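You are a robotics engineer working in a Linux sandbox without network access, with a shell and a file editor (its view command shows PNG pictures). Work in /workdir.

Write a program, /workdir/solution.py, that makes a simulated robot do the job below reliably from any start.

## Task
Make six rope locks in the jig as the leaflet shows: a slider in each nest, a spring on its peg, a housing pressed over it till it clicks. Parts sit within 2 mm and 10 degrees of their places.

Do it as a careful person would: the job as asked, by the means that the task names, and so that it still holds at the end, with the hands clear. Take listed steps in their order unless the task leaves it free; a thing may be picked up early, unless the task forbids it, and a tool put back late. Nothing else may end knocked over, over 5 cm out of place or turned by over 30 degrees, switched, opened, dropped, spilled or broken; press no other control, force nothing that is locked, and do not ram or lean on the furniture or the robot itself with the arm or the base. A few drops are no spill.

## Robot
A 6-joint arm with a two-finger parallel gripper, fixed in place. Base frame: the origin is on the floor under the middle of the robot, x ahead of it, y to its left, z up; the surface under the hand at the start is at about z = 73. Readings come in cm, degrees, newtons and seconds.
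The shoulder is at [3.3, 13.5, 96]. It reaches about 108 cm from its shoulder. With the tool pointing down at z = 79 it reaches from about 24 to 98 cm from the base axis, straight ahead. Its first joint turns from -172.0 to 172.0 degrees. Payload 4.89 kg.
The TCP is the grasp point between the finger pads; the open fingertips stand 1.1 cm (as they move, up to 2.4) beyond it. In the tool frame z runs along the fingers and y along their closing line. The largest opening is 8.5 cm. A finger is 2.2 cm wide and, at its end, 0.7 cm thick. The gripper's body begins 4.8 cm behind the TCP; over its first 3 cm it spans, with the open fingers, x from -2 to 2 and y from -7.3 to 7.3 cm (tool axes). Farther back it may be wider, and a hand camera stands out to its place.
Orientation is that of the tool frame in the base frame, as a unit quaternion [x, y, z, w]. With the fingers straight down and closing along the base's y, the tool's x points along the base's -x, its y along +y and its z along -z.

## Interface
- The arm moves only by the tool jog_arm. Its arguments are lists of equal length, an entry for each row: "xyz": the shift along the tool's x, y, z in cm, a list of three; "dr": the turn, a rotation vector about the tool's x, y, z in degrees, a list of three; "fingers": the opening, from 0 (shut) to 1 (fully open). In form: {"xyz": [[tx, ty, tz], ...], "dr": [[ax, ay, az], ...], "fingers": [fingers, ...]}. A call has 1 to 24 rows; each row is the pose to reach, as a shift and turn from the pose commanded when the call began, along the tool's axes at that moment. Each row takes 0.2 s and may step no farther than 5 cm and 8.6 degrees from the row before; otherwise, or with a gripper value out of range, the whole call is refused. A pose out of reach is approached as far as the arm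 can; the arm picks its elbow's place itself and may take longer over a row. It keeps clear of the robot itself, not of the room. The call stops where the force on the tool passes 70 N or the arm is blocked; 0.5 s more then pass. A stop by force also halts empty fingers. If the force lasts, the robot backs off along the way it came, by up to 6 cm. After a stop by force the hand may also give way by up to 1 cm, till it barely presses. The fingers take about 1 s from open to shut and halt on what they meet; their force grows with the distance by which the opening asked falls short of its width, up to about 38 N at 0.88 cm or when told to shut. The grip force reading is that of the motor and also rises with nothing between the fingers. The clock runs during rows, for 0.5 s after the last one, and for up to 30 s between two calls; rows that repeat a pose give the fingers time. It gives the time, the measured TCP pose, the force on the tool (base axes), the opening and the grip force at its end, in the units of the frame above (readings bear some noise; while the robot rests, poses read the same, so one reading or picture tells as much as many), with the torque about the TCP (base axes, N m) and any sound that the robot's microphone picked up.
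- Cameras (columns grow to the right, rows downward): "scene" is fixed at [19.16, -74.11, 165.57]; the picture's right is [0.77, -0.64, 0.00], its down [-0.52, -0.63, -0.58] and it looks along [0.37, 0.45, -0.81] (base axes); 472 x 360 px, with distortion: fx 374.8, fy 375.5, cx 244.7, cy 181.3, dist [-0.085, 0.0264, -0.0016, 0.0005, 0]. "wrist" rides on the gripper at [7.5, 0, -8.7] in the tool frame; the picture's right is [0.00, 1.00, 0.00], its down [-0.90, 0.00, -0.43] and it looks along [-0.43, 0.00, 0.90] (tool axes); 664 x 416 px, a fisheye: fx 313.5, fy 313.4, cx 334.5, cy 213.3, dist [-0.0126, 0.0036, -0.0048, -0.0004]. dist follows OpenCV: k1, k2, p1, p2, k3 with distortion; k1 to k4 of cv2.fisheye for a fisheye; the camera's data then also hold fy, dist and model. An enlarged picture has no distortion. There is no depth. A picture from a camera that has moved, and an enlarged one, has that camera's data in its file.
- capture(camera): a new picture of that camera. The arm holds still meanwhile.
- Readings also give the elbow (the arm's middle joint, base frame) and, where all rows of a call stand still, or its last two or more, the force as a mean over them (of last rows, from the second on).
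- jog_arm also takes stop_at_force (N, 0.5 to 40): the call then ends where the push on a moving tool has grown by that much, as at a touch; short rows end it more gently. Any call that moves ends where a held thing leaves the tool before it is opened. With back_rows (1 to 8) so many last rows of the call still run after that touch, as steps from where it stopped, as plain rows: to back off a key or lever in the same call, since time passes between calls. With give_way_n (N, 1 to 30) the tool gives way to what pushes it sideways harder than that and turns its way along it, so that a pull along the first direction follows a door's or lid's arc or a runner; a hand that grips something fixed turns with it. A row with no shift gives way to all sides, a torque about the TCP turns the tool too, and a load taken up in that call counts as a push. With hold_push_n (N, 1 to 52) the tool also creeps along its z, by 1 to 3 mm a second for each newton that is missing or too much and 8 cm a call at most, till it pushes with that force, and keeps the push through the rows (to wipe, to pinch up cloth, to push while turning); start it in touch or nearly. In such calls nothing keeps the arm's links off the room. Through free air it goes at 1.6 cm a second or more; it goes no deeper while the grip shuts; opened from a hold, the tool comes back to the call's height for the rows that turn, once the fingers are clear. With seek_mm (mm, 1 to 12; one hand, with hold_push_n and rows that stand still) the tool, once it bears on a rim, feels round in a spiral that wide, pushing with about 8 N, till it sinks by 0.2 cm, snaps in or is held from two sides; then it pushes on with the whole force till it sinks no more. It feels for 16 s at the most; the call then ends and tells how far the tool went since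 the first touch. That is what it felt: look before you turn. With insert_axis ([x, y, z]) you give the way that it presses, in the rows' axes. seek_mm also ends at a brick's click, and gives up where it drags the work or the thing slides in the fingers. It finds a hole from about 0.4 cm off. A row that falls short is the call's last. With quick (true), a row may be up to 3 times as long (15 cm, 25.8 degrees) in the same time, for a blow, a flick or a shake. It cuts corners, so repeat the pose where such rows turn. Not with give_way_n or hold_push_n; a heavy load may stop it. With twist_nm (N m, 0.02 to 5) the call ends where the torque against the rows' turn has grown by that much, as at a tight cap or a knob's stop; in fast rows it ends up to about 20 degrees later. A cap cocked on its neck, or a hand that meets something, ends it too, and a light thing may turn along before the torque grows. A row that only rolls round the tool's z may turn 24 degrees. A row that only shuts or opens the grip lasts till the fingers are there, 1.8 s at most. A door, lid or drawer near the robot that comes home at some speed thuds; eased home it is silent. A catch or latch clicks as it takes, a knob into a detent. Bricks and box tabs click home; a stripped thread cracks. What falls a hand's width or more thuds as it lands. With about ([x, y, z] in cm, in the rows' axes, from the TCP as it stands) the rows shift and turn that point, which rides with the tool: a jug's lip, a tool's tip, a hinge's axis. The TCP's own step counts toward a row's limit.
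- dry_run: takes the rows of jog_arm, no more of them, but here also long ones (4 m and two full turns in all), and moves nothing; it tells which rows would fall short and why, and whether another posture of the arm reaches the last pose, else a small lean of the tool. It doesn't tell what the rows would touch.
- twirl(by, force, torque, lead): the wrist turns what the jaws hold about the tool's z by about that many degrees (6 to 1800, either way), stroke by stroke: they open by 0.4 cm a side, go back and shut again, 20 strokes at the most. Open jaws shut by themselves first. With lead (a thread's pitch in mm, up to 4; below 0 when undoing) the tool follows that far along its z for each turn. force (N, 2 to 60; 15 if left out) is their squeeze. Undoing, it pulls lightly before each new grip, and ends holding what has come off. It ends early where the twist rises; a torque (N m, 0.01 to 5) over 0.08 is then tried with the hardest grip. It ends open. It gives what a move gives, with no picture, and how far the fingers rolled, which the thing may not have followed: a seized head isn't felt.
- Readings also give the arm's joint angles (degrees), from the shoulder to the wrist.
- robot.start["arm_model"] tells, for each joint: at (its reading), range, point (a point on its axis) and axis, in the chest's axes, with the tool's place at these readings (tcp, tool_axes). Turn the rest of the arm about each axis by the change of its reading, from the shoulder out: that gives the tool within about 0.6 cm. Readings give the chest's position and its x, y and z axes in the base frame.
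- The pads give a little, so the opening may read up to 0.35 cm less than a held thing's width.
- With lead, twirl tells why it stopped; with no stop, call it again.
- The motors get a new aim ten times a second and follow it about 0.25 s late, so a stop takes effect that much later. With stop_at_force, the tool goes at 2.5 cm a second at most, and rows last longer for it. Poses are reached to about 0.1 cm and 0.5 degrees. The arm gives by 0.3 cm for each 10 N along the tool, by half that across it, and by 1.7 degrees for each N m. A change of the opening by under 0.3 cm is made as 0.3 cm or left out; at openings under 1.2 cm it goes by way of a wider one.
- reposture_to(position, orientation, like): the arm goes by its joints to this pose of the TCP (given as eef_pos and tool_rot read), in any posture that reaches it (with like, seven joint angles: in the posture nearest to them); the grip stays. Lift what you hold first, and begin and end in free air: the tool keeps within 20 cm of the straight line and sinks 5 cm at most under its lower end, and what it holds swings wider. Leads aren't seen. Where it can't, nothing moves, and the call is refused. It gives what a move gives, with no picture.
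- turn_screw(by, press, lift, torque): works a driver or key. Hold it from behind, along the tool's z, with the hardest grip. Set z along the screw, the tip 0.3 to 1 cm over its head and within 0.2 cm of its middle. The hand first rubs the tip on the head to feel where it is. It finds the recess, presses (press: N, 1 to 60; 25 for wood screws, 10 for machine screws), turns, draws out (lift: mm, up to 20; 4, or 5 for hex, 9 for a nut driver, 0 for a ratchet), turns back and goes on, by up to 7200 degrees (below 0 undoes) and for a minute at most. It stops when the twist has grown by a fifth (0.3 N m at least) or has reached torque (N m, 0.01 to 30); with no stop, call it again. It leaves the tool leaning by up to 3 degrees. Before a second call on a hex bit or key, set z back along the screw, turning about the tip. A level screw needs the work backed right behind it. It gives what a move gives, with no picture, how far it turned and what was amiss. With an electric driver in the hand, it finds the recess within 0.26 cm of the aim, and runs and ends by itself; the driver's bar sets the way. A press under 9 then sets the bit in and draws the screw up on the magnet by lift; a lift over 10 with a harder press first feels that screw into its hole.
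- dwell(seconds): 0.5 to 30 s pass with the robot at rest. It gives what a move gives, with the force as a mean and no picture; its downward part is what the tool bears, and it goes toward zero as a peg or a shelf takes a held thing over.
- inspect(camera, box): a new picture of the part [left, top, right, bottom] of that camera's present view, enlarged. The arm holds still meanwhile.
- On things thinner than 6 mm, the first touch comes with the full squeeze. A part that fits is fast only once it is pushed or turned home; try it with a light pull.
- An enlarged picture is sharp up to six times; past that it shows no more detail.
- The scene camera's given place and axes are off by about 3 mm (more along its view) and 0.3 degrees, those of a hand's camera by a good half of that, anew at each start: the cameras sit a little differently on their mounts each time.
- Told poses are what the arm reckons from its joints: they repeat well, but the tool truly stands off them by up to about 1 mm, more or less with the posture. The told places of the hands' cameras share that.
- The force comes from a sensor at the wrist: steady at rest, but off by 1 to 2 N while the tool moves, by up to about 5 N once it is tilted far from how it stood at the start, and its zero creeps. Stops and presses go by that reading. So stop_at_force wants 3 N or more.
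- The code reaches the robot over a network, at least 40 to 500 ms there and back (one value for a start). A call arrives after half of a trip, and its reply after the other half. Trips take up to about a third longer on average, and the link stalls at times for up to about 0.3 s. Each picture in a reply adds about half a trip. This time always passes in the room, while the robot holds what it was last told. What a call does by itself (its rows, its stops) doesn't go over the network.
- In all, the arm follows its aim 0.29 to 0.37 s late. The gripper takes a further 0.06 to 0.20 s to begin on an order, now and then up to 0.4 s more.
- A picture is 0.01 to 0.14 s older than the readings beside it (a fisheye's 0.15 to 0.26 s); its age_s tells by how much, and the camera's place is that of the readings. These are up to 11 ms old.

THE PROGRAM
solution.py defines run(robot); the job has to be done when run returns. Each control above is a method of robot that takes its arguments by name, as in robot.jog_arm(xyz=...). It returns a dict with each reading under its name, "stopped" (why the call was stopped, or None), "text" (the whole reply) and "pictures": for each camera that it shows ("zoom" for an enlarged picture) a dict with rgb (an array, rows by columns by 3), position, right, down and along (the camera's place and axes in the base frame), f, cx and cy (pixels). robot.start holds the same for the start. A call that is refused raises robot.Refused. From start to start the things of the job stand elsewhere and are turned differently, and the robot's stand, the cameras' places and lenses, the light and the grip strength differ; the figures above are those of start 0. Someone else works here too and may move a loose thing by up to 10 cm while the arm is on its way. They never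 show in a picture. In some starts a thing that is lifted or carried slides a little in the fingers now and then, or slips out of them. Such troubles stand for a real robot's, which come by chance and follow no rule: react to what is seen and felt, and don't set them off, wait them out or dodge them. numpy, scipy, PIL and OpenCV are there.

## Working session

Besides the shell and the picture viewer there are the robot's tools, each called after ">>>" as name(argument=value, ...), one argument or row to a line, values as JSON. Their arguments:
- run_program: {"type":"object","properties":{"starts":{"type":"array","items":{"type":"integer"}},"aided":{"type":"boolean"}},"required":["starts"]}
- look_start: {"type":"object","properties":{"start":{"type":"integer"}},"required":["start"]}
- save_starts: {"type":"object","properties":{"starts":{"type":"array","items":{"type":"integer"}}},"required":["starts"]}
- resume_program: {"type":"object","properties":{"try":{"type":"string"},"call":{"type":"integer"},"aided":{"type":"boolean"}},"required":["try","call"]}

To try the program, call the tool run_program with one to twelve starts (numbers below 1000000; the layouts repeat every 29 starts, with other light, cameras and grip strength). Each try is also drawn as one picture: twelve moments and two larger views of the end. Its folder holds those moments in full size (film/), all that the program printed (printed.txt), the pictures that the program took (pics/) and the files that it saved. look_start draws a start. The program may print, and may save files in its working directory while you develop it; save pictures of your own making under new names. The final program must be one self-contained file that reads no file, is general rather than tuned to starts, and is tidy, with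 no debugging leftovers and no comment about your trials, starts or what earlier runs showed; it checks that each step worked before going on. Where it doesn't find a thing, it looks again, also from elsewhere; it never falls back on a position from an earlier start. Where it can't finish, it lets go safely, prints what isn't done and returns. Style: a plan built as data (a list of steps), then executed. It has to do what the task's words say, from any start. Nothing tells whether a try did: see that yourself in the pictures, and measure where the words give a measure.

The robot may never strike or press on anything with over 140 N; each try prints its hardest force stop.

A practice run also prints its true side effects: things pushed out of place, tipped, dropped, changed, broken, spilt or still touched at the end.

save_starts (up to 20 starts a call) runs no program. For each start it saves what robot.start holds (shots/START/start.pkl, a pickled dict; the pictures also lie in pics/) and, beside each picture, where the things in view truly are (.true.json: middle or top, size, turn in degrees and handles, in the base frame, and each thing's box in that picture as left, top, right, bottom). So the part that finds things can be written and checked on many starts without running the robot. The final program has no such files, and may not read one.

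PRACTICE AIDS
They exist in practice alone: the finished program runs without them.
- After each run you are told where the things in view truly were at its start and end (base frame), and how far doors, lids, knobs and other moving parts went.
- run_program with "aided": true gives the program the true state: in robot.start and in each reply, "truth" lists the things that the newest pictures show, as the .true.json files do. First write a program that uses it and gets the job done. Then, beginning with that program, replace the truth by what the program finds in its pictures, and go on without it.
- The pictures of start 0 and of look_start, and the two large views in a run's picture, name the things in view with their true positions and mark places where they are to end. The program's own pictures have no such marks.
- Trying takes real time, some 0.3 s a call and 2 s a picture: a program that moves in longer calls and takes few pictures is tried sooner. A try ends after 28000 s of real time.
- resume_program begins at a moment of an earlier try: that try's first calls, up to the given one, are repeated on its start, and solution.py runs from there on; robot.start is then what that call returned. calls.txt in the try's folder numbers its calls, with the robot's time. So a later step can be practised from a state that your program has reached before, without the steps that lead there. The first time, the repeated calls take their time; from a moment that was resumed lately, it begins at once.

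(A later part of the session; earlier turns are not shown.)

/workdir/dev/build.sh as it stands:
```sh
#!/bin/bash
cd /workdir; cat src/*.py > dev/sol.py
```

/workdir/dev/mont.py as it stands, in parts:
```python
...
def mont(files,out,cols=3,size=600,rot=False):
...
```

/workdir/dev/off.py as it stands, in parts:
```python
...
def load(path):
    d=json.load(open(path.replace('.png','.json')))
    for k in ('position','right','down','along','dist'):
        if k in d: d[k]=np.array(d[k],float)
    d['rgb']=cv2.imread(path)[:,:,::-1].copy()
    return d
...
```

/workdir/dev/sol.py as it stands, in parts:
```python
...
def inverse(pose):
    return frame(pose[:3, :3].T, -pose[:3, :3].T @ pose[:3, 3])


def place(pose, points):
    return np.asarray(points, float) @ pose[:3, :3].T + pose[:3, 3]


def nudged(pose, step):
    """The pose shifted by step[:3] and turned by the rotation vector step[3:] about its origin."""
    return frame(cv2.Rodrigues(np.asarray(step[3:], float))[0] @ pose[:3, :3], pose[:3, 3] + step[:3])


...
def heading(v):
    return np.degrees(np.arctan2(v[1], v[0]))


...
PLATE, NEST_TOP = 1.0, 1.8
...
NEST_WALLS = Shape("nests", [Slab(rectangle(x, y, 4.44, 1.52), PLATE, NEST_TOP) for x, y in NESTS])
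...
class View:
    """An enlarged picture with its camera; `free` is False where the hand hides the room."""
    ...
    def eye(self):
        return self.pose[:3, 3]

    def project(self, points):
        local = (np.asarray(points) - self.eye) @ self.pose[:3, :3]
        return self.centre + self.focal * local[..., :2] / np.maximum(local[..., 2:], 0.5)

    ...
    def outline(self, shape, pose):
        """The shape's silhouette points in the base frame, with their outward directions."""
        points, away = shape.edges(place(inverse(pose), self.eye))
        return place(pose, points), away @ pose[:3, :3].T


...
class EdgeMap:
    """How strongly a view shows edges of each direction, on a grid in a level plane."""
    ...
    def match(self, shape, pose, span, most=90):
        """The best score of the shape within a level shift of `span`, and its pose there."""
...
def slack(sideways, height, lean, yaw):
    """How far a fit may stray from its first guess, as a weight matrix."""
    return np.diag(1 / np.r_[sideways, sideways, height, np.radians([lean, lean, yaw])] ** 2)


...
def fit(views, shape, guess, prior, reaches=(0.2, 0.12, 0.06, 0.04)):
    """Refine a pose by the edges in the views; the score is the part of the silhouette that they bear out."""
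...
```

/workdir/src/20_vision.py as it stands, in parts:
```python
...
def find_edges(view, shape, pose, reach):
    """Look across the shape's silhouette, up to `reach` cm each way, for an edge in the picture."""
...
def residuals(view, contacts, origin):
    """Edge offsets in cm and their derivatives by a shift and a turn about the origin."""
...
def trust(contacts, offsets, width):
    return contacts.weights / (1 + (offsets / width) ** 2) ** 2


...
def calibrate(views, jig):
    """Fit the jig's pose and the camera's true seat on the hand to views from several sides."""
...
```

```bash
cd /workdir; cat src/20_vision.py
```

```text
# ---------------------------------------------------------------- pictures

def camera_pose(picture):
    axes = np.column_stack([picture[k] for k in ("right", "down", "along")])
    u, _, vt = np.linalg.svd(axes)
    return frame(u @ vt, picture["position"])


def sample(image, pixels):
    pixels = np.ascontiguousarray(pixels, np.float32)
    values = cv2.remap(image, pixels.reshape(len(pixels), -1, 2), None, cv2.INTER_LINEAR,
                       borderMode=cv2.BORDER_REPLICATE)
    return values.reshape(pixels.shape[:-1] + image.shape[2:])


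class View:
    """An enlarged picture with its camera; `free` is False where the hand hides the room."""

    def __init__(self, picture, correction=np.eye(4), tool=np.eye(4), blinds=()):
        self.told, self.tool = camera_pose(picture), tool
        self.pose = self.told @ correction
        self.focal, self.centre = picture["f"], np.array([picture["cx"], picture["cy"]])
        self.image = cv2.GaussianBlur(picture["rgb"].astype(np.float32), (0, 0), 0.8)
        self.free = np.ones(self.image.shape[:2], np.uint8)
        self.free[:3], self.free[-3:], self.free[:, :3], self.free[:, -3:] = 0, 0, 0, 0
        for corners in blinds:
            self.paint(self.free, corners, 0)

    @property
    def eye(self):
        return self.pose[:3, 3]

    def project(self, points):
        local = (np.asarray(points) - self.eye) @ self.pose[:3, :3]
        return self.centre + self.focal * local[..., :2] / np.maximum(local[..., 2:], 0.5)

    def cast(self, pixels, height):
        """The points at that height which the pixels show."""
        pixels = np.asarray(pixels, float)
        rays = np.concatenate([(pixels - self.centre) / self.focal, np.ones_like(pixels[..., :1])], -1)
        rays = rays @ self.pose[:3, :3].T
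        return self.eye + rays * (height - self.eye[2]) / np.minimum(rays[..., 2:], -0.1)

    def scale(self, point):
        """Pixels for each cm at that point."""
        return self.focal / max((point - self.eye) @ self.pose[:3, 2], 1.0)

    def paint(self, mask, points, value, grow=0):
        hull = cv2.convexHull(np.round(np.clip(self.project(points), -9999, 9999)).astype(np.int32))
        cv2.fillConvexPoly(mask, hull, value)
        if grow >= 1:
            cv2.polylines(mask, [hull], True, value, int(2 * grow))

    def shows(self, points):
        pixels = np.clip(np.round(self.project(points)).astype(int), 0, np.array(self.free.shape[::-1]) - 1)
        return self.free[pixels[..., 1], pixels[..., 0]] > 0

    def outline(self, shape, pose):
        """The shape's silhouette points in the base frame, with their outward directions."""
        points, away = shape.edges(place(inverse(pose), self.eye))
        return place(pose, points), away @ pose[:3, :3].T


# ---------------------------------------------------------------- coarse search

class EdgeMap:
    """How strongly a view shows edges of each direction, on a grid in a level plane."""
    DIRECTIONS = 8

    def __init__(self, view, height, cell, reach=45.0):
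        self.view, self.height, self.cell = view, height, cell
        rows, columns = view.free.shape
        footprint = view.cast([[0, 0], [columns, 0], [0, rows], [columns, rows]], height)[:, :2]
        middle = view.cast([columns / 2, rows / 2], height)
        self.corner = np.maximum(footprint.min(0), middle[:2] - reach)
        size = np.ceil((np.minimum(footprint.max(0), middle[:2] + reach) - self.corner) / cell).astype(int)
        x, y = np.meshgrid(*(self.corner[k] + (np.arange(2 * size[k]) - 0.5) * cell / 2 for k in (0, 1)))
        points = np.dstack([x, y, np.full_like(x, height)])
        blur = max(0.3, 0.2 * cell * view.scale(middle))
        colour = np.log(sample(cv2.GaussianBlur(view.image, (0, 0), blur), view.project(points)) + 20)
        shown = cv2.erode(view.shows(points).astype(np.uint8), np.ones((3, 3), np.uint8)) > 0
        gx, gy = (cv2.Sobel(colour, cv2.CV_32F, *d, scale=1 / 8) for d in ((1, 0), (0, 1)))
        xx, yy, xy = (gx * gx).mean(2), (gy * gy).mean(2), (gx * gy).mean(2)
        power = np.sqrt((xx - yy) ** 2 + 4 * xy ** 2) + 1e-12
        floor = np.median(np.sqrt(power[shown])) if shown.any() else 0.0
        strength = np.clip((np.sqrt(power) - 2 * floor) / max(0.03, 4 * floor), 0, 1) * shown
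        self.maps = np.empty((self.DIRECTIONS, size[1], size[0]), np.float32)
        for k in range(self.DIRECTIONS):
            double = 2 * np.pi * k / self.DIRECTIONS
            agree = ((xx - yy) * np.cos(double) + 2 * xy * np.sin(double)) / power
            response = np.where(shown, strength * np.clip(2.5 * agree - 1.2, 0, 1), 0.25).astype(np.float32)
            response = cv2.dilate(response, np.ones((3, 3), np.uint8))
            self.maps[k] = cv2.resize(response, tuple(size), interpolation=cv2.INTER_AREA)
        self.maps -= 0.6 * self.maps.min(0)

    def _flat(self, points):
        eye = self.view.eye
        return (eye + (points - eye) * (self.height - eye[2]) / (points[..., 2:] - eye[2]))[..., :2]

    def match(self, shape, pose, span, most=90):
        """The best score of the shape within a level shift of `span`, and its pose there."""
        points, away = self.view.outline(shape, pose)
        stride = len(points) // most + 1
        points, away = points[::stride], away[::stride]
        flat = self._flat(points)
        tangent = self._flat(points + 0.01 * np.cross(away, unit(self.view.eye - points))) - flat
        kinds = np.round(np.arctan2(tangent[:, 0], -tangent[:, 1]) / np.pi * self.DIRECTIONS).astype(int)
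        cells = np.round((flat - self.corner) / self.cell).astype(int)
        reach = int(np.ceil(span / self.cell))
        low, high = cells.min(0) - reach, cells.max(0) + reach + 1
        window = self._window(low, high)
        patches = np.lib.stride_tricks.sliding_window_view(window, (2 * reach + 1,) * 2, axis=(1, 2))
        cells -= low + reach
        scores = patches[kinds % self.DIRECTIONS, cells[:, 1], cells[:, 0]].mean(0)
        row, column = np.unravel_index(scores.argmax(), scores.shape)
        stretch = self.cell * (self.view.eye[2] - pose[2, 3]) / (self.view.eye[2] - self.height)
        return scores[row, column], shift((column - reach) * stretch, (row - reach) * stretch) @ pose

    def _window(self, low, high):
        size = np.array(self.maps.shape[:0:-1])
        if (low >= 0).all() and (high <= size).all():
            return self.maps[:, low[1]:high[1], low[0]:high[0]]
        window = np.full((self.DIRECTIONS, *(high - low)[::-1]), 0.1, np.float32)
        a, b = np.maximum(low, 0), np.minimum(high, size)
        if (b > a).all():
            window[:, a[1] - low[1]:b[1] - low[1], a[0] - low[0]:b[0] - low[0]] = self.maps[:, a[1]:b[1], a[0]:b[0]]
        return window


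# ---------------------------------------------------------------- fine fit

@dataclass
class Contacts:
    """Silhouette points of a model beside the edges that a picture shows near them."""
    points: np.ndarray
    normals: np.ndarray
    targets: np.ndarray
    weights: np.ndarray
    share: float


def find_edges(view, shape, pose, reach):
    """Look across the shape's silhouette, up to `reach` cm each way, for an edge in the picture."""
    points, away = view.outline(shape, pose)
    shown = view.shows(points + reach * away) & view.shows(points - reach * away)
    share = shown.mean() if len(shown) else 0.0
    if shown.sum() < 6:
        return Contacts(np.zeros((0, 3)), np.zeros((0, 2)), np.zeros((0, 2)), np.zeros(0), share)
    points, away = points[shown], away[shown]
    pixels = view.project(points)
    tangents = unit(view.project(points + 0.01 * np.cross(away, unit(view.eye - points))) - pixels)
    normals = np.c_[tangents[:, 1], -tangents[:, 0]]
    normals *= np.sign(np.sum(normals * (view.project(points + 0.01 * away) - pixels), 1))[:, None]
    scale = view.scale(pose[:3, 3])
    half = int(max(2.5, reach * scale)) + 2
    steps, sideways = np.arange(-half, half + 1), np.array([-1, 0, 1]) * max(1.0, 0.025 * scale)
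    strips = sample(view.image, pixels[:, None, None] + steps[:, None, None] * normals[:, None, None]
                    + sideways[:, None] * tangents[:, None, None])
    profile = strips.mean(2)
    slope = np.sqrt(((profile[:, 2:] - profile[:, :-2]) ** 2).mean(2)) / 2
    slant = np.sqrt(((strips[:, 1:-1, 2] - strips[:, 1:-1, 0]) ** 2).mean(2)) / (2 * sideways[2])
    contrast = np.maximum(slope - 1.5 * slant, 0) / (profile[:, 1:-1].mean(2) + 20)
    peaks = (slope[:, 1:-1] >= slope[:, :-2]) & (slope[:, 1:-1] > slope[:, 2:])
    merit = peaks * np.sqrt(contrast[:, 1:-1]) * (1 - 0.5 * (steps[2:-2] / half) ** 2)
    rows, best = np.arange(len(points)), merit.argmax(1) + 1
    before, peak, after = (slope[rows, best + k] for k in (-1, 0, 1))
    offsets = steps[best + 1] + np.clip(0.5 * (before - after) / np.minimum(before - 2 * peak + after, -1e-6), -1, 1)
    weights = np.clip((contrast[rows, best] - 0.004) / 0.014, 0, 1) * (merit.max(1) > 0)
    return Contacts(points, normals, pixels + offsets[:, None] * normals, weights, share)


def residuals(view, contacts, origin):
    """Edge offsets in cm and their derivatives by a shift and a turn about the origin."""
    local = (contacts.points - view.eye) @ view.pose[:3, :3]
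    offsets = np.sum((contacts.targets - view.project(contacts.points)) * contacts.normals, 1)
    along = -np.sum(contacts.normals * local[:, :2], 1) / local[:, 2]
    by_shift = np.c_[contacts.normals, along] @ view.pose[:3, :3].T
    return offsets * local[:, 2] / view.focal, np.c_[by_shift, np.cross(contacts.points - origin, by_shift)]


def trust(contacts, offsets, width):
    return contacts.weights / (1 + (offsets / width) ** 2) ** 2


def slack(sideways, height, lean, yaw):
    """How far a fit may stray from its first guess, as a weight matrix."""
    return np.diag(1 / np.r_[sideways, sideways, height, np.radians([lean, lean, yaw])] ** 2)


@dataclass
class Fit:
    pose: np.ndarray
    score: float
    share: float


def fit(views, shape, guess, prior, reaches=(0.2, 0.12, 0.06, 0.04)):
    """Refine a pose by the edges in the views; the score is the part of the silhouette that they bear out."""
    step, noise = np.zeros(6), 0.04
    for reach in reaches:
        pose = nudged(guess, step)
        found = [(view, find_edges(view, shape, pose, reach)) for view in views]
        parts = [residuals(view, contacts, pose[:3, 3]) + (contacts.weights,) for view, contacts in found]
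        offsets, slopes, weights = (np.concatenate([p[k] for p in parts]) for k in range(3))
        change = np.zeros(6)
        for width in (reach, 0.6 * reach, 0.4 * reach):
            weight = weights / (1 + ((offsets - slopes @ change) / width) ** 2) ** 2 / noise ** 2
            change = np.linalg.solve(slopes.T * weight @ slopes + prior, slopes.T * weight @ offsets - prior @ step)
        step += change
    borne = weights / (1 + ((offsets - slopes @ change) / 0.035) ** 4)
    return Fit(nudged(guess, step), borne.mean() if len(borne) else 0.0, np.mean([c.share for _, c in found]))


def calibrate(views, jig):
    """Fit the jig's pose and the camera's true seat on the hand to views from several sides."""
    correction, step = np.eye(4), np.zeros(12)
    prior = np.diag(1 / np.r_[5, 5, 5, 0.002, 0.002, 0.2, 0.25, 0.25, 0.25, 0.004, 0.004, 0.004] ** 2)
    for reach in (0.4, 0.3, 0.2, 0.12, 0.08, 0.06):
        pose = nudged(jig, step[:6])
        normal, right = prior.copy(), -prior @ step
        for view in views:
            view.pose = view.told @ correction
            contacts = find_edges(view, NEST_WALLS, pose, reach)
            offsets, by_jig = residuals(view, contacts, pose[:3, 3])
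            by_eye = -residuals(view, contacts, view.eye)[1]
            slopes = np.c_[by_jig, by_eye[:, :3] @ view.pose[:3, :3], by_eye[:, 3:] @ view.pose[:3, :3]]
            weight = trust(contacts, offsets, reach) / 0.15 ** 2
            normal += slopes.T * weight @ slopes
            right += slopes.T * weight @ offsets
        step += np.linalg.solve(normal, right)
        correction = nudged(np.eye(4), step[6:])
    return nudged(jig, step[:6]), correction
```

```bash
cd /workdir; cat src/30_arm.py; cat solution.py; cat dev/hooks.py dev/off.py dev/mont.py
```

```text
# ---------------------------------------------------------------- the arm

FULL_OPENING = 8.53


def tip_length(opening):
    """How far the fingertips stand beyond the TCP; the fingers swing on links."""
    return 2.46 - 5.7 + np.sqrt(5.7 ** 2 - (opening / 2 - 0.6) ** 2)


def finger_boxes(opening):
    """The fingers as boxes (low corner, high corner) in the tool frame."""
    tip, inner = tip_length(opening), opening / 2
    right = [((-1.1, inner, tip - 3.8), (1.1, inner + 0.8, tip)),
             ((-1.1, inner + 0.5, tip - 3.8), (1.1, inner + 1.4, tip - 1.2)),
             ((-2.0, inner + 0.5, tip - 6.2), (2.0, inner + 3.2, tip - 3.7)),
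             ((-2.0, 0.9, -8.0), (2.0, min(7.3, inner + 5.4), tip - 4.9))]
    return right + [((lo[0], -hi[1], lo[2]), (hi[0], -lo[1], hi[2])) for lo, hi in right]


BODY_BOXES = [((-3.8, -3.8, -17.0), (3.8, 3.8, -7.8)), ((-6.2, -2.2, -15.0), (-3.8, 2.2, -9.0))]


def box_points(low, high, spacing):
    axes = [np.linspace(a, b, int(np.ceil((b - a) / spacing)) + 1) for a, b in zip(low, high)]
    points = np.stack(np.meshgrid(*axes), -1).reshape(-1, 3)
    return points[(np.isclose(points, low) | np.isclose(points, high)).any(1)]


class Kinematics:
    """Reach and posture of the arm, from the joint axes that the robot reports.

    A posture is (first joint, reach of the wrist, TCP height, wrist pitch, wrist swing, tool roll).
    """
    ROLL_LIMIT = 170.0

    def __init__(self, start):
        model = start["arm_model"]
        point, axis = np.array(model["point"]) + start["chest position"], np.array(model["axis"])
        tcp = np.array(model["tcp"]) + start["chest position"]
        side = axis[1]

        def in_plane(v):
            return np.linalg.norm(v - (v @ side) * side)
        self.base = np.r_[point[0][:2], point[1][2]]
        self.offset = (point[5] - self.base) @ side
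        self.span = in_plane(point[3] - point[1]) + in_plane(point[4] - point[3])
        self.hand = abs((tcp - point[5]) @ axis[6])
        self.link = abs((tcp - point[5]) @ axis[5])

    def posture(self, pose):
        x, z = pose[:3, 0], pose[:3, 2]
        centre = pose[:3, 3] - self.hand * z - self.base
        first = heading(centre) - np.degrees(np.arcsin(min(1.0, self.offset / np.linalg.norm(centre[:2]))))
        out, side = level(first), level(first + 90)
        link = unit(np.cross(z, side))
        return np.array([first, (centre - self.link * link) @ out, pose[2, 3],
                         np.degrees(np.arctan2(link[2], link @ out)), np.degrees(np.arcsin(np.clip(z @ side, -1, 1))),
                         np.degrees(np.arctan2(np.cross(-link, x) @ z, -link @ x))])

    def pose(self, posture):
        first, reach, height, pitch, swing, roll = posture
        axes = (turn("z", first) @ turn("y", -pitch) @ turn("x", swing) @ turn("y", 180))[:3, :3]
        origin = self.base + reach * level(first) + self.offset * level(first + 90) + axes @ [-self.link, 0, self.hand]
        return frame(axes @ turn("z", roll)[:3, :3], np.r_[origin[:2], height])

    def wrist(self, pose):
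        """The middles of the three wrist housings."""
        z = pose[:3, 2]
        side = level(self.posture(pose)[0] + 90)
        centre = pose[:3, 3] - self.hand * z
        knuckle = centre - self.link * unit(np.cross(z, side))
        return np.array([centre, knuckle, knuckle - self.offset * side])

    def spare(self, pose):
        """How much farther the arm could stretch; negative where it cannot take the pose."""
        _, reach, _, _, swing, roll = self.posture(pose)
        if abs(roll) > self.ROLL_LIMIT or abs(swing) > 70 or reach < 16:
            return -1.0
        return self.span - 0.25 - np.hypot(reach, self.wrist(pose)[1][2] - self.base[2])

    def sweep(self, start, goal):
        """Poses along a way from start to goal that the joints can follow."""
        a, b = self.posture(start), self.posture(goal)
        count = int(max(gap(start, goal)[0] / 3, abs(b - a)[[0, 3, 4, 5]].max() / 6)) + 1
        return [self.pose(a + (b - a) * k / count) for k in range(1, count)] + [goal]


class Arm:
    """Moves the tool to poses in the base frame and takes pictures with the hand's camera."""

    def __init__(self, robot):
        self.robot, self.kinematics = robot, Kinematics(robot.start)
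        self.heard = ""
        self._read(robot.start)
        self.aim, self.opening = self.pose, FULL_OPENING
        self.lens = robot.start["pictures"]["wrist"]
        self.mount = inverse(self.pose) @ camera_pose(self.lens)
        self.correction = np.eye(4)

    def _read(self, reply):
        self.reply = reply
        self.pose = frame(Rotation.from_quat(reply["tool_rot"]).as_matrix(), reply["eef_pos"])
        self.width, self.force = reply["grip_width"], np.array(reply["contact_force"])
        self.heard += reply["text"].lower()

    def _send(self, poses, openings, **options):
        """Run the rows; the reason why they were cut short, or None."""
        steps = [inverse(self.aim) @ pose for pose in poses]
        self._read(self.robot.jog_arm(
            xyz=[step[:3, 3].tolist() for step in steps],
            dr=[Rotation.from_matrix(step[:3, :3]).as_rotvec(degrees=True).tolist() for step in steps],
            fingers=[float(np.clip(opening / FULL_OPENING, 0, 1)) for opening in openings], **options))
        self.opening = openings[-1]
        distance, angle = gap(poses[-1], self.pose)
        if self.reply["stopped"]:
            self.aim = self.pose
        elif np.linalg.norm(self.force) > 4:
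            self.aim = poses[-1]
        else:
            self.aim = blend(poses[-1], self.pose, 0.25 if distance < 0.2 and angle < 0.8 else 1.0)
        return self.reply["stopped"]

    def follow(self, poses, opening=None, pace=4.0, **options):
        """Go through the poses at `pace` cm a row at most, then rest; tells why it stopped short."""
        rows, last = [], self.aim
        for pose in poses:
            distance, angle = gap(last, pose)
            count = int(max(distance / pace, angle / 7.5)) + 1
            rows += [blend(last, pose, k / count) for k in range(1, count + 1)]
            last = pose
        rows.append(last)
        opening = self.opening if opening is None else opening
        for chunk in np.array_split(np.array(rows), (len(rows) + 21) // 22):
            stopped = self._send(list(chunk), [opening] * len(chunk), **options)
            if stopped:
                return stopped
        return None

    def grip(self, opening):
        self._send([self.aim], [opening])

    def look(self, point, half, blinds=()):
        """A picture of what lies within `half` cm of the point."""
        camera, lens = self.pose @ self.mount, self.lens
        local = place(inverse(camera), point)
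        angle = np.arctan2(np.linalg.norm(local[:2]), local[2])
        bent = angle * (1 + sum(k * angle ** (2 * n + 2) for n, k in enumerate(lens["dist"])))
        middle = np.array([lens["cx"], lens["cy"]]) + lens["f"] * bent * unit(local[:2])
        radius = lens["f"] * np.arctan2(half, np.linalg.norm(local))
        size = lens["rgb"].shape[1::-1]
        box = np.r_[np.clip(middle - radius, 0, np.array(size) - 20), np.clip(middle + radius, 20, size)]
        picture = self.robot.inspect(camera="wrist", box=[int(v) for v in box])["pictures"]["zoom"]
        tool = camera_pose(picture) @ inverse(self.mount)
        fingers = [place(tool, box_points(np.array(low) - 0.03, np.array(high) + 0.03, 99))
                   for low, high in finger_boxes(self.width)]
        return View(picture, self.correction, tool, fingers + list(blinds))

import sys,time; sys.path.insert(0,'/workdir/dev')
from sol import *
import hooks; hooks.install()
def view_pose(arm,point,dist,facing,slant=25.0,tilts=(0,-10,-20,-30)):
    """tool pose whose camera sees point at dist, `slant` deg off the vertical, looking along `facing`"""
    for tilt in tilts:
        R=(turn('z',facing)@turn('y',180+tilt))
        ray=level(facing)*np.sin(np.radians(slant-tilt))-UP*np.cos(np.radians(slant-tilt))
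        T=frame(R[:3,:3],point-ray*dist-R[:3,:3]@arm.mount[:3,3])
        if arm.kinematics.spare(T)>0.5: return T
def run(robot):
    robot=hooks.Spy(robot); t0=time.time()
    arm=Arm(robot); K=arm.kinematics
    def go(T):
        s=arm.follow(K.sweep(arm.aim,T)+[T])
        if s: print('STOP',s)
    sc=robot.start['pictures']['scene']
    hit=sc['position']+sc['along']*(73-sc['position'][2])/sc['along'][2]
    az=heading(hit-K.base)
    go(view_pose(arm,hit,52,az,18))
    v=arm.look(hit,34)
    em=EdgeMap(v,74.4,0.25)
    s,jig=max((em.match(JIG,shift(hit[0],hit[1],73)@turn('z',az-90+y),22,200) for y in range(-90,90,2)),key=lambda m:m[0])
    f=fit([v],JIG,jig,slack(1,0.3,0.1,5),(0.5,0.3,0.2)); jig=f.pose
    print('jig',round(s,2),round(f.score,2),jig[:3,3].round(2),heading(jig[:3,0]).round(1),time.time()-t0)
    c=jig[:3,3]+[0,0,1.4]; az=heading(c-K.base); views=[]
    for d,sl,ti in ((0,12,0),(80,12,0),(-80,12,0),(-150,12,0),(0,12,-25)):
        T=view_pose(arm,c,24,az+d,sl,(ti,))
        if T is None: print('skip',d); continue
        go(T); views.append(arm.look(c,9.5))
    jig,corr=calibrate(views,jig); arm.correction=corr
    print('cal',jig[:3,3].round(2),heading(jig[:3,0]).round(2),corr[:3,3].round(2),Rotation.from_matrix(corr[:3,:3]).as_rotvec(degrees=True).round(2))
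    for v in views:
        v.pose=v.told@corr; f=fit([v],NEST_WALLS,jig,slack(1,1,0.1,5)); print('   ',round(f.score,2),(f.pose[:3,3]-jig[:3,3]).round(2),round(heading(f.pose[:3,0])-heading(jig[:3,0]),2))
    hooks.LOG['notes']['jig']=jig
    for j,vv in enumerate((7,-14)):
        for uu in (-36,-18,0,18,36)[::1-2*j]:
            P=place(jig,[uu,vv,1]); T=view_pose(arm,P,36,heading(P-K.base),20)
            if T is None: print('skip',uu,vv); continue
            go(T); arm.look(P,13)
    print('t',round(time.time()-t0),len(hooks.LOG['truth']))
    hooks.save()
import pickle, time, numpy as np
import sol
LOG=dict(views=[],truth={},notes={})
def install():
    orig=sol.Arm.look
    def look(self,point,half,blinds=(),**k):
        v=orig(self,point,half,blinds,**k)
        import inspect
        LOG['views'].append(dict(tag=inspect.stack()[1].function,tool=v.tool,width=self.width,corr=self.correction.copy(),point=np.array(point),free=np.packbits(v.free)))
        return v
    sol.Arm.look=look
def note_truth(r):
    for t in r.get('truth',[]) or []: LOG['truth'][(t['name'],tuple(t['centre']))]=t
def save(): pickle.dump(LOG,open('log.pkl','wb'))
class Spy:
    def __init__(s,robot): s._r=robot; s.start=robot.start; s.Refused=robot.Refused; note_truth(robot.start); s.n=0
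    def __getattr__(s,k):
        f=getattr(s._r,k)
        def g(**a):
            r=f(**a); s.n+=1; note_truth(r); s.last=r; return r
        return g
import numpy as np, cv2, json, glob, os
def load(path):
    d=json.load(open(path.replace('.png','.json')))
    for k in ('position','right','down','along','dist'):
        if k in d: d[k]=np.array(d[k],float)
    d['rgb']=cv2.imread(path)[:,:,::-1].copy()
    return d
def proj(pic,P):
    P=np.asarray(P,float)-pic['position']
    x,y,z=P@pic['right'],P@pic['down'],P@pic['along']
    m=pic.get('model')
    if m=='fisheye':
        r=np.hypot(x,y); th=np.arctan2(r,z); k=pic['dist']
        s=th*(1+k[0]*th**2+k[1]*th**4+k[2]*th**6+k[3]*th**8)/np.maximum(r,1e-9)
        a,b=x*s,y*s
    else:
        a,b=x/z,y/z
        if m=='radial':
            k1,k2,p1,p2,k3=pic['dist']; r2=a*a+b*b; s=1+k1*r2+k2*r2*r2+k3*r2**3
            a,b=a*s+2*p1*a*b+p2*(r2+2*a*a), b*s+p1*(r2+2*b*b)+2*p2*a*b
    return np.stack([pic['cx']+pic['f']*a,pic['cy']+pic.get('fy',pic['f'])*b],-1)
def rect(pic,c,u,v,hw,hh,ppc):
    xs=np.arange(-hw*ppc,hw*ppc+1)/ppc; ys=-np.arange(-hh*ppc,hh*ppc+1)/ppc
    P=np.array(c,float)+xs[None,:,None]*np.array(u)+ys[:,None,None]*np.array(v)
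    uv=proj(pic,P).astype(np.float32)
    return cv2.remap(pic['rgb'],uv[...,0],uv[...,1],cv2.INTER_CUBIC)
def grid(im,hw,hh,ppc,step=0.5):
    im=im[:,:,::-1].copy(); o=im.copy()
    for x in np.arange(-np.floor(hw/step)*step,hw,step):
        X=int(round((x+hw)*ppc)); cv2.line(o,(X,0),(X,im.shape[0]),(0,255,255) if abs(x)>1e-6 else (0,0,255),1)
    for y in np.arange(-np.floor(hh/step)*step,hh,step):
        Y=int(round((hh-y)*ppc)); cv2.line(o,(0,Y),(im.shape[1],Y),(0,255,255) if abs(y)>1e-6 else (0,0,255),1)
    return cv2.addWeighted(im,0.7,o,0.3,0)
def yawv(d): 
    a=np.radians(d); return np.array([np.cos(a),np.sin(a),0]),np.array([-np.sin(a),np.cos(a),0])
import cv2, numpy as np, sys, glob
def mont(files,out,cols=3,size=600,rot=False):
    ims=[]
    for f in files:
        im=cv2.imread(f) if isinstance(f,str) else f
        if rot: im=im[::-1,::-1]
        s=size/max(im.shape[:2]); im=cv2.resize(im,None,fx=s,fy=s,interpolation=cv2.INTER_AREA if s<1 else cv2.INTER_CUBIC)
        c=np.zeros((size,size,3),np.uint8); c[:im.shape[0],:im.shape[1]]=im[:size,:size]
        if isinstance(f,str): cv2.putText(c,f.split('/')[-1],(4,14),0,0.5,(0,255,255),1)
        ims.append(c)
    while len(ims)%cols: ims.append(np.zeros((size,size,3),np.uint8))
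    cv2.imwrite(out,np.vstack([np.hstack(ims[i:i+cols]) for i in range(0,len(ims),cols)]))
if __name__=='__main__':
    mont(sys.argv[4:],sys.argv[1],int(sys.argv[2]),int(sys.argv[3]))
```

View /workdir/start0/pics/000_scene.png

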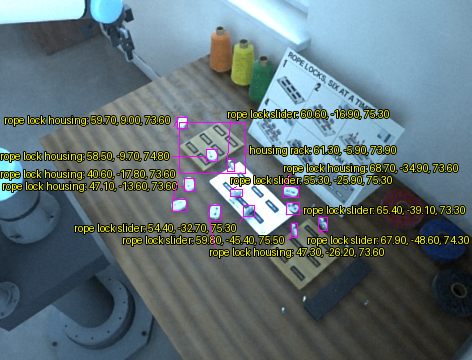

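```bash
cd /workdir; ls runs/008_start3/pics | head -50; python3 dev/mont.py /tmp/m.png 4 450 $(ls runs/008_start3/pics/*zoom*.png | head -16); cat runs/008_start3/printed.txt
```

```text
000_scene.json
000_scene.png
000_wrist.json
000_wrist.png
002_zoom.json
002_zoom.png
005_zoom.json
005_zoom.png
007_zoom.json
007_zoom.png
011_zoom.json
011_zoom.png
014_zoom.json
014_zoom.png
018_zoom.json
018_zoom.png
020_zoom.json
020_zoom.png
023_zoom.json
023_zoom.png
025_zoom.json
025_zoom.png
028_zoom.json
028_zoom.png
030_zoom.json
030_zoom.png
033_zoom.json
033_zoom.png
035_zoom.json
035_zoom.png
038_zoom.json
038_zoom.png
040_zoom.json
040_zoom.png
043_zoom.json
043_zoom.png
jig 0.95 0.57 [72.04 23.67 73.44] -44.7 3.5432052612304688
cal [72.12 23.75 73.  ] -45.03 [-0.06 -0.18  0.34] [-0.02  0.15  0.24]
    0.91 [0.01 0.   0.02] -0.02
    0.52 [ 0.03 -0.08  0.03] -0.1
    0.71 [-0.01  0.    0.02] -0.01
    0.35 [-0.08  0.03 -0.5 ] -0.21
    0.82 [-0.    0.02 -0.01] 0.11
t 40 24
```

View /tmp/m.png

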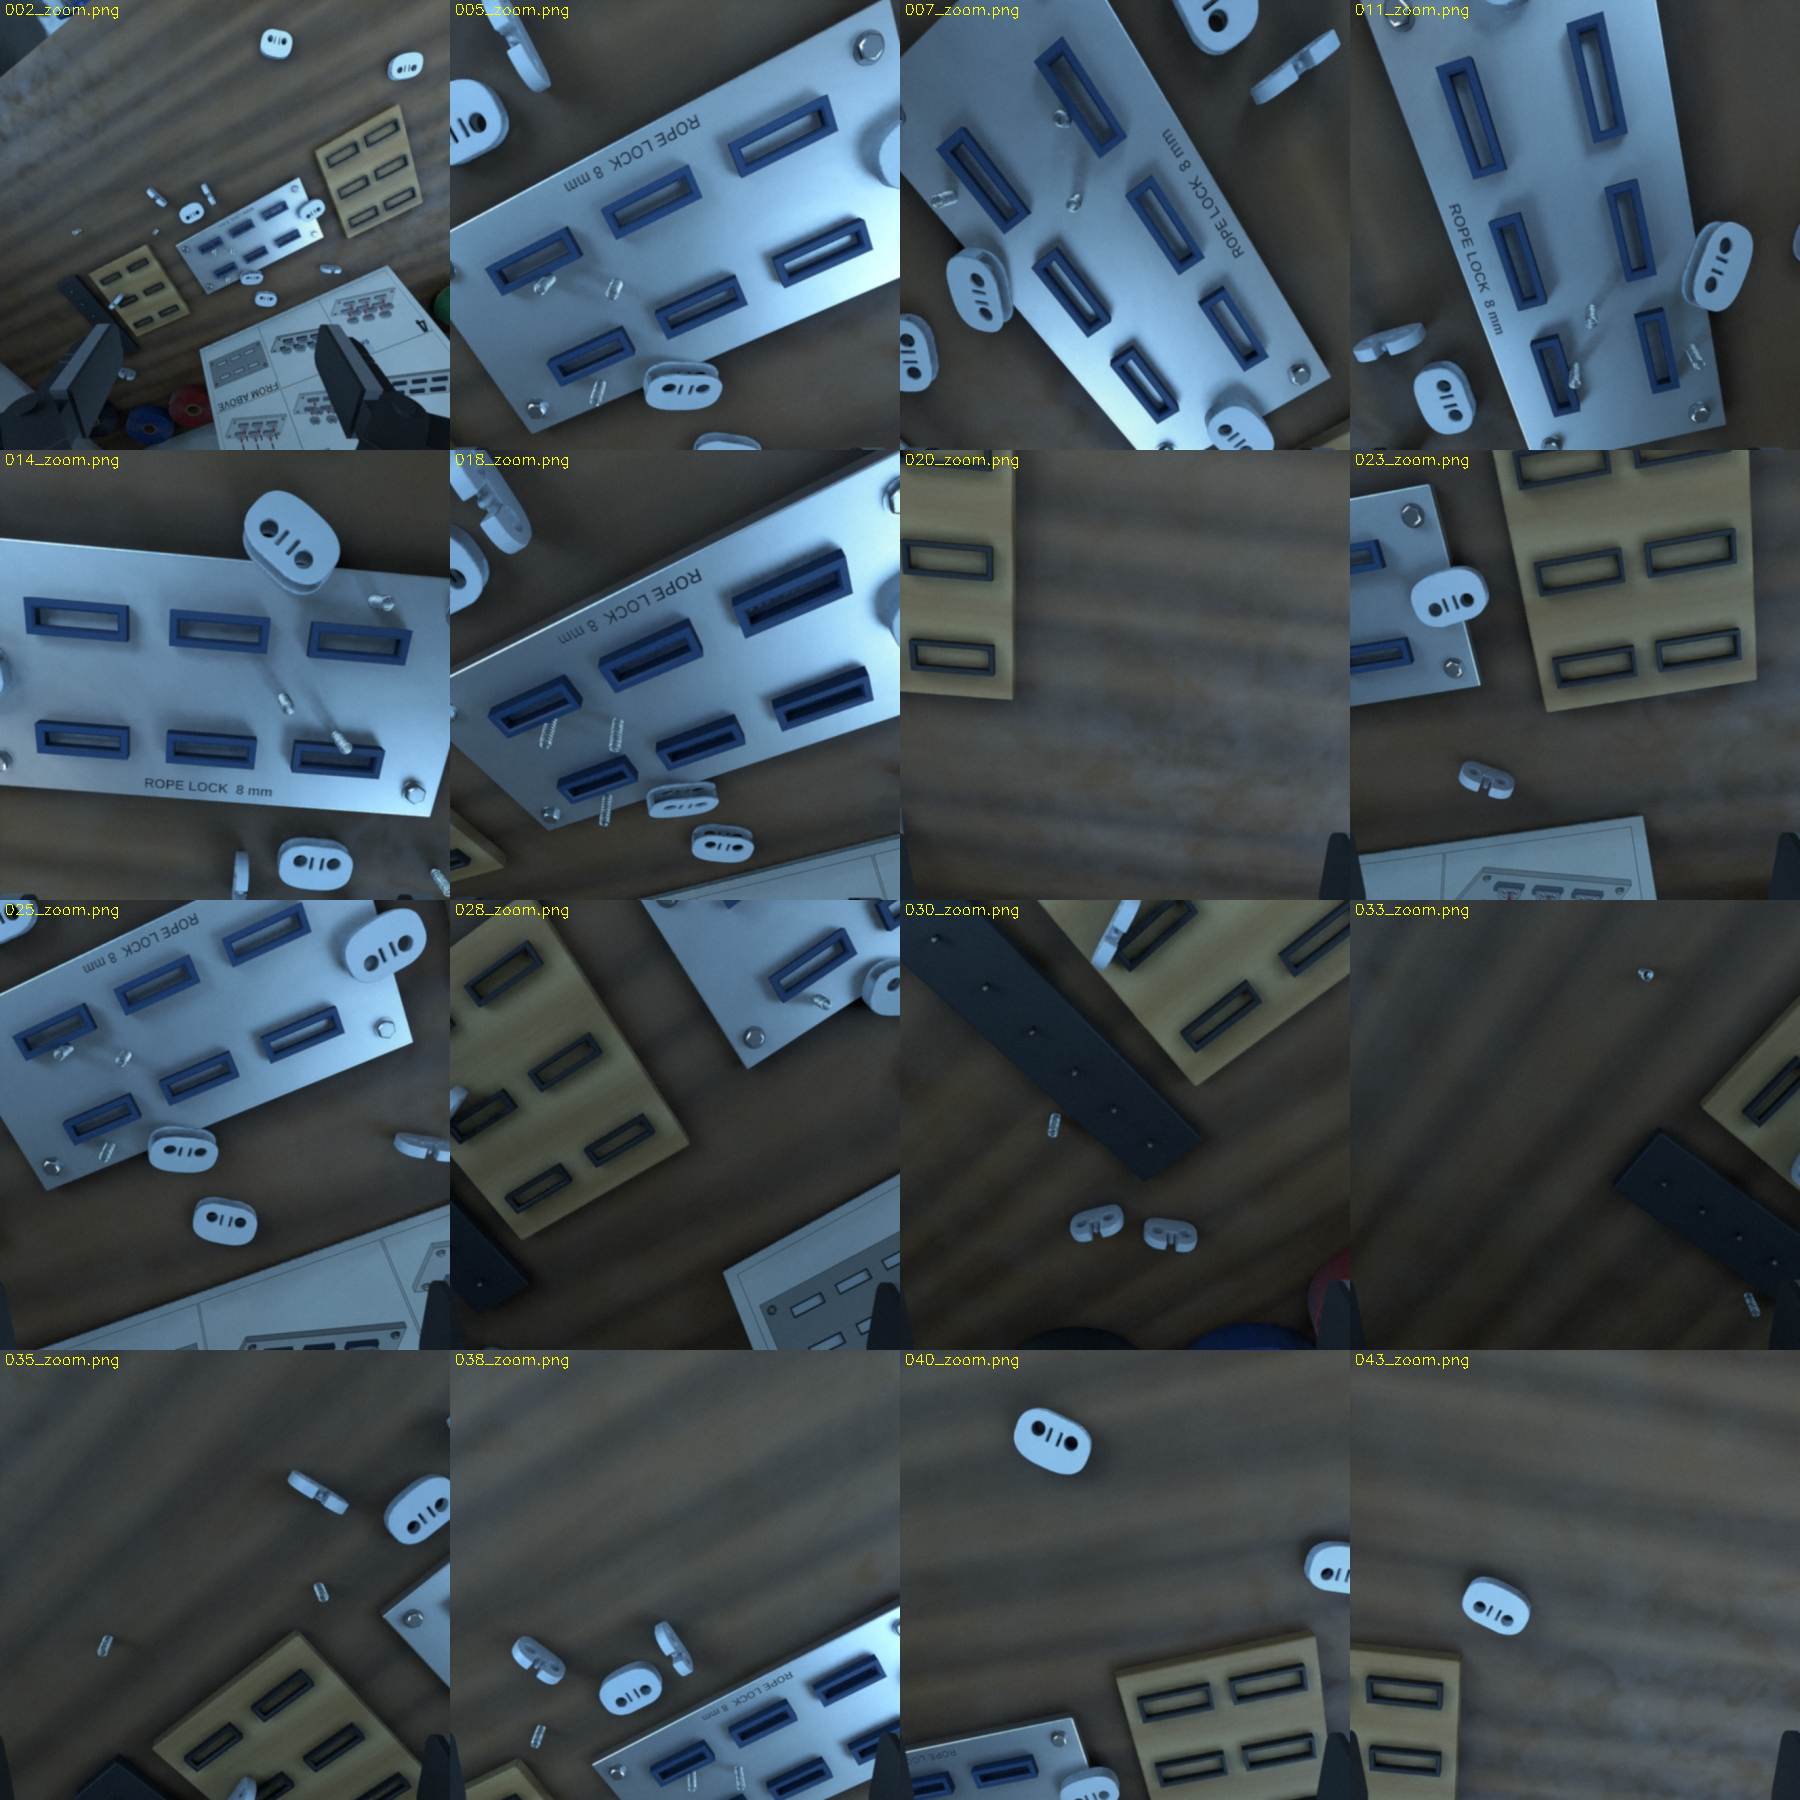

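```bash
cd /workdir; cat > dev/rep.py <<'EOF'
import sys,glob,pickle,numpy as np,cv2
sys.path.insert(0,'/workdir/dev')
from sol import *
import off
def loadrun(d):
    log=pickle.load(open(d+'/log.pkl','rb'))
    files=sorted(glob.glob(d+'/pics/*_zoom.png'),key=lambda f:int(f.split('/')[-1].split('_')[0]))
    return log,files
def mkview(log,files,i,corr=None):
    e=log['views'][i]; pic=off.load(files[i])
    v=View(pic,e['corr'] if corr is None else corr,e['tool'])
    v.free=np.unpackbits(e['free'])[:v.free.size].reshape(v.free.shape)
    v.rgb=pic['rgb']
    return v
def draw(v,items,scale=1):
    im=np.ascontiguousarray(v.rgb[:,:,::-1]); im=cv2.resize(im,None,fx=scale,fy=scale,interpolation=cv2.INTER_CUBIC)
    for it in items:
        shape,pose=it[:2]; col=it[2] if len(it)>2 else (0,0,255)
        p,_=v.outline(shape,pose)
        for x,y in (v.project(p)+0.5)*scale-0.5:
            if 0<=x<im.shape[1]-1 and 0<=y<im.shape[0]-1: im[int(round(y)),int(round(x))]=col
        if len(it)>3:
            x,y=v.project(pose[:3,3])*scale; cv2.putText(im,it[3],(int(x)+10,int(y)-10),0,0.45,col,1)
    return im
EOF
cat > /tmp/t1.py <<'EOF'
import sys; sys.path.insert(0,'/workdir/dev')
from rep import *
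from mont import mont
for s in (3,0,19):
    log,files=loadrun(f'/workdir/runs/008_start{s}')
    jig=log['notes']['jig'].copy(); jig[2,3]=73
    views=[mkview(log,files,i,np.eye(4)) for i in range(1,6)]
    ims=[]
    for v in views:
        em=EdgeMap(v,74.8,0.08)
        sc,p=em.match(NEST_WALLS,jig,1.0,300)
        f=fit([v],NEST_WALLS,p,slack(1,0.5,0.1,2),(0.15,0.1,0.06,0.04))
        print(s,round(sc,2),(p-jig)[:3,3].round(2),round(f.score,2),(f.pose-jig)[:3,3].round(2),round(heading(f.pose[:3,0])-heading(jig[:3,0]),2))
        ims.append(draw(v,[(NEST_WALLS,f.pose)]))
    if s==3: mont(ims[:4],'/tmp/m.png',2,800)
EOF
python3 /tmp/t1.py
```

```text
3 0.94 [0.17 0.   0.  ] 0.9 [ 0.03 -0.02  0.39] 0.14
3 0.94 [0.43 0.26 0.  ] 0.89 [0.37 0.24 0.39] 0.14
3 0.9 [-0.26  0.17  0.  ] 0.89 [-0.31  0.26  0.45] 0.15
3 0.91 [-0.26  0.69  0.  ] 0.85 [-0.12  0.61  0.44] 0.09
3 0.93 [0.09 0.   0.  ] 0.79 [-0.04 -0.04  0.21] 0.27
0 0.98 [-0.09 -0.09  0.  ] 0.94 [-0.07 -0.09  0.09] 0.1
0 0.97 [ 0.09 -0.09  0.  ] 0.95 [ 0.09 -0.1   0.06] 0.09
0 0.96 [-0.09  0.09  0.  ] 0.93 [-0.11  0.06  0.06] 0.09
0 0.97 [0.   0.09 0.  ] 0.95 [0.01 0.12 0.07] 0.11
0 0.95 [-0.09 -0.09  0.  ] 0.92 [-0.09 -0.08  0.06] 0.04
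19 0.97 [ 0.09 -0.17  0.  ] 0.88 [ 0.07 -0.13  0.16] 0.07
19 0.98 [0.17 0.09 0.  ] 0.89 [0.14 0.06 0.15] 0.04
19 0.97 [-0.09 -0.09  0.  ] 0.88 [-0.1  -0.09  0.17] 0.1
19 0.96 [-0.17  0.09  0.  ] 0.84 [-0.13  0.05  0.16] 0.1
19 0.95 [ 0.18 -0.18  0.  ] 0.79 [ 0.06 -0.07  0.19] 0.06
```

```bash
cd /workdir; python3 - <<'EOF'
s=open('src/20_vision.py').read()
i=s.index('def calibrate')
s=s[:i]+'''def calibrate(views, jig):
    """Fit the jig's pose and the camera's true seat on the hand to views from several sides."""
    seen = []
    for view in views:
        view.pose = view.told
        rough = EdgeMap(view, jig[2, 3] + NEST_TOP, 0.08).match(NEST_WALLS, jig, 1.5, 300)[1]
        seen.append(fit([view], NEST_WALLS, rough, slack(1, 0.5, 0.1, 2), (0.2, 0.15, 0.1, 0.06)).pose)
    correction, step = np.eye(4), np.zeros(12)
    prior = np.diag(1 / np.r_[5, 5, 5, 0.001, 0.001, 0.2, 0.25, 0.25, 0.25, 0.004, 0.004, 0.004] ** 2)
    for reach in (None, None, 0.1, 0.06, 0.06):
        pose = nudged(jig, step[:6])
        normal, right = prior.copy(), -prior @ step
        for view, apparent in zip(views, seen):
            if reach is None:
                view.pose = view.told
                contacts = find_edges(view, NEST_WALLS, apparent, 0.06)
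                contacts.points = place(pose @ inverse(apparent), contacts.points)
            view.pose = view.told @ correction
            if reach is not None:
                contacts = find_edges(view, NEST_WALLS, pose, reach)
            offsets, by_jig = residuals(view, contacts, pose[:3, 3])
            by_eye = -residuals(view, contacts, view.eye)[1]
            slopes = np.c_[by_jig, by_eye[:, :3] @ view.pose[:3, :3], by_eye[:, 3:] @ view.pose[:3, :3]]
            weight = trust(contacts, offsets, reach or 9.0) / 0.15 ** 2
            normal += slopes.T * weight @ slopes
            right += slopes.T * weight @ offsets
        step += np.linalg.solve(normal, right)
        correction = nudged(np.eye(4), step[6:])
    for view in views:
        view.pose = view.told @ correction
    return nudged(jig, step[:6]), correction
'''
open('src/20_vision.py','w').write(s)
EOF
dev/build.sh
cat > /tmp/t1.py <<'EOF'
import sys; sys.path.insert(0,'/workdir/dev')
from rep import *
from mont import mont
for s in (3,0,19):
    log,files=loadrun(f'/workdir/runs/008_start{s}')
    jig=log['notes']['jig'].copy(); jig[2,3]=73.3
    views=[mkview(log,files,i,np.eye(4)) for i in range(1,6)]
    jig,corr=calibrate(views,jig)
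    print('cal',jig[:3,3].round(2),heading(jig[:3,0]).round(2),corr[:3,3].round(2),Rotation.from_matrix(corr[:3,:3]).as_rotvec(degrees=True).round(2))
    ims=[]
    for v in views:
        f=fit([v],NEST_WALLS,jig,slack(1,0.5,0.1,2),(0.1,0.06,0.04))
        print(s,round(f.score,2),(f.pose-jig)[:3,3].round(2),round(heading(f.pose[:3,0])-heading(jig[:3,0]),2))
        ims.append(draw(v,[(NEST_WALLS,f.pose)]))
    if s==3: mont(ims[:4],'/tmp/m.png',2,800)
EOF
python3 /tmp/t1.py
```

```text
cal [72.15 24.06 73.04] -45.01 [ 0.29 -0.03  0.41] [0.05 0.03 0.14]
3 0.91 [ 0.01  0.01 -0.04] -0.0
3 0.89 [ 0.01 -0.   -0.05] 0.0
3 0.9 [-0.01  0.    0.02] 0.02
3 0.86 [ 0.01 -0.01  0.02] -0.04
3 0.8 [-0.01  0.02 -0.01] 0.09
cal [ 58.02 -29.02  73.03] -89.93 [ 0.09 -0.02  0.05] [-0.04  0.05  0.11]
0 0.94 [-0.    0.01  0.02] 0.0
0 0.94 [ 0.01 -0.02 -0.02] -0.01
0 0.93 [ 0.    0.01 -0.02] 0.01
0 0.95 [-0.01 -0.01 -0.  ] 0.01
0 0.92 [ 0.    0.01 -0.  ] -0.03
cal [ 68.   -34.05  73.1 ] -89.89 [ 0.04 -0.13  0.01] [0.03 0.04 0.08]
19 0.88 [-0.01 -0.01 -0.  ] 0.0
19 0.89 [ 0.01  0.   -0.02] -0.02
19 0.89 [ 0.  0. -0.] 0.04
19 0.85 [-0.01 -0.02 -0.01] 0.03
19 0.81 [ 0.02  0.03 -0.02] -0.03
```

```bash
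cd /workdir; cat > /tmp/t2.py <<'EOF'
import sys; sys.path.insert(0,'/workdir/dev')
from rep import *
log,files=loadrun(f'/workdir/runs/008_start0')
jig=log['notes']['jig']
for k,t in sorted(log['truth'].items()):
    print({a:b for a,b in t.items() if a not in('box',)}, place(inverse(jig),t['centre']).round(1))
EOF
python3 /tmp/t2.py; python3 dev/mont.py /tmp/m.png 1 900 runs/008_start0/pics/00[2-3]_zoom.png
```

```text
{'name': 'housing rack', 'centre': [61.3, -5.9, 73.9], 'size': [13.2, 16.4, 1.8], 'yaw': -89.0, 'tilt': 0, 'foot_top_z': [73.0, 74.8]} [-23.1   3.3   0.9]
{'name': 'rope lock housing', 'centre': [40.6, -17.8, 73.6], 'size': [4.2, 1.1, 2.8], 'yaw': -11.0, 'tilt': 90, 'foot_top_z': [73.0, 74.1]} [-11.2 -17.4   0.6]
{'name': 'rope lock housing', 'centre': [47.1, -13.6, 73.6], 'size': [4.2, 1.1, 2.8], 'yaw': 71.0, 'tilt': 90, 'foot_top_z': [73.0, 74.1]} [-15.4 -10.9   0.6]
{'name': 'rope lock housing', 'centre': [47.3, -26.2, 73.6], 'size': [4.2, 1.1, 2.8], 'yaw': -141.0, 'tilt': 90, 'foot_top_z': [73.0, 74.1]} [ -2.8 -10.7   0.6]
{'name': 'rope lock housing', 'centre': [58.5, -9.7, 74.8], 'size': [4.2, 1.1, 2.8], 'yaw': 71.0, 'tilt': 90, 'foot_top_z': [74.2, 75.3]} [-19.3   0.5   1.8]
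{'name': 'rope lock housing', 'centre': [59.7, 9.0, 73.6], 'size': [4.2, 1.1, 2.8], 'yaw': 39.0, 'tilt': 90, 'foot_top_z': [73.0, 74.1]} [-38.    1.7   0.6]
{'name': 'rope lock housing', 'centre': [68.7, -34.9, 73.6], 'size': [4.2, 1.1, 2.8], 'yaw': 121.0, 'tilt': 90, 'foot_top_z': [73.0, 74.1]} [ 5.9 10.7  0.5]
{'name': 'rope lock leaflet', 'centre': [83.7, -29.5, 86.3], 'size': [42.0, 19.3, 26.5], 'yaw': -91.0, 'tilt': 0, 'foot_top_z': [73.0, 99.5]} [ 0.5 25.7 13.2]
{'name': 'rope lock slider', 'centre': [54.4, -32.7, 75.3], 'size': [3.6, 0.7, 2.6], 'yaw': 2.0, 'tilt': 0, 'foot_top_z': [74.0, 76.6]} [ 3.7 -3.6  2.3]
{'name': 'rope lock slider', 'centre': [55.3, -25.9, 75.3], 'size': [3.6, 0.7, 2.6], 'yaw': -32.0, 'tilt': 0, 'foot_top_z': [74.0, 76.6]} [-3.1 -2.7  2.3]
{'name': 'rope lock slider', 'centre': [59.8, -45.4, 75.5], 'size': [3.6, 0.7, 2.6], 'yaw': 61.0, 'tilt': 0, 'foot_top_z': [74.2, 76.8]} [16.4  1.8  2.5]
{'name': 'rope lock slider', 'centre': [60.6, -16.9, 75.3], 'size': [3.6, 0.7, 2.6], 'yaw': -102.0, 'tilt': 0, 'foot_top_z': [74.0, 76.6]} [-12.1   2.6   2.3]
{'name': 'rope lock slider', 'centre': [65.4, -39.1, 73.3], 'size': [3.6, 0.7, 2.6], 'yaw': -71.0, 'tilt': 90, 'foot_top_z': [73.0, 73.7]} [10.1  7.4  0.2]
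{'name': 'rope lock slider', 'centre': [67.9, -48.6, 74.3], 'size': [3.6, 0.7, 2.6], 'yaw': -104.0, 'tilt': 0, 'foot_top_z': [73.0, 75.6]} [19.6  9.9  1.2]
{'name': 'rope lock spring', 'centre': [43.0, -34.1, 74.0], 'size': [0.6, 0.6, 2.1], 'yaw': 56.0, 'tilt': 0, 'foot_top_z': [73.0, 75.1]} [  5.1 -15.    1. ]
{'name': 'rope lock spring', 'centre': [43.2, -59.1, 74.0], 'size': [0.6, 0.6, 2.1], 'yaw': 7.0, 'tilt': 0, 'foot_top_z': [73.0, 75.1]} [ 30.1 -14.9   1. ]
{'name': 'rope lock spring', 'centre': [49.2, -60.4, 74.0], 'size': [0.6, 0.6, 2.1], 'yaw': -168.0, 'tilt': 0, 'foot_top_z': [73.0, 75.1]} [31.4 -8.9  1. ]
{'name': 'rope lock spring', 'centre': [60.3, -71.0, 74.0], 'size': [0.6, 0.6, 2.1], 'yaw': -112.0, 'tilt': 0, 'foot_top_z': [73.0, 75.1]} [42.   2.2  1. ]
{'name': 'rope lock spring', 'centre': [67.8, -57.6, 74.0], 'size': [0.6, 0.6, 2.1], 'yaw': -40.0, 'tilt': 0, 'foot_top_z': [73.0, 75.1]} [28.6  9.7  0.9]
{'name': 'rope lock spring', 'centre': [70.0, -42.9, 74.0], 'size': [0.6, 0.6, 2.1], 'yaw': 85.0, 'tilt': 0, 'foot_top_z': [73.0, 75.1]} [13.9 12.   0.9]
{'name': 'slider rack', 'centre': [58.0, -51.5, 73.9], 'size': [13.2, 16.4, 1.8], 'yaw': -90.0, 'tilt': 0, 'foot_top_z': [73.0, 74.8]} [22.5 -0.   0.9]
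{'name': 'spring rack', 'centre': [58.0, -64.0, 73.9], 'size': [4.8, 20.4, 1.9], 'yaw': -90.0, 'tilt': 0, 'foot_top_z': [73.0, 74.9]} [35.  -0.1  0.9]
```

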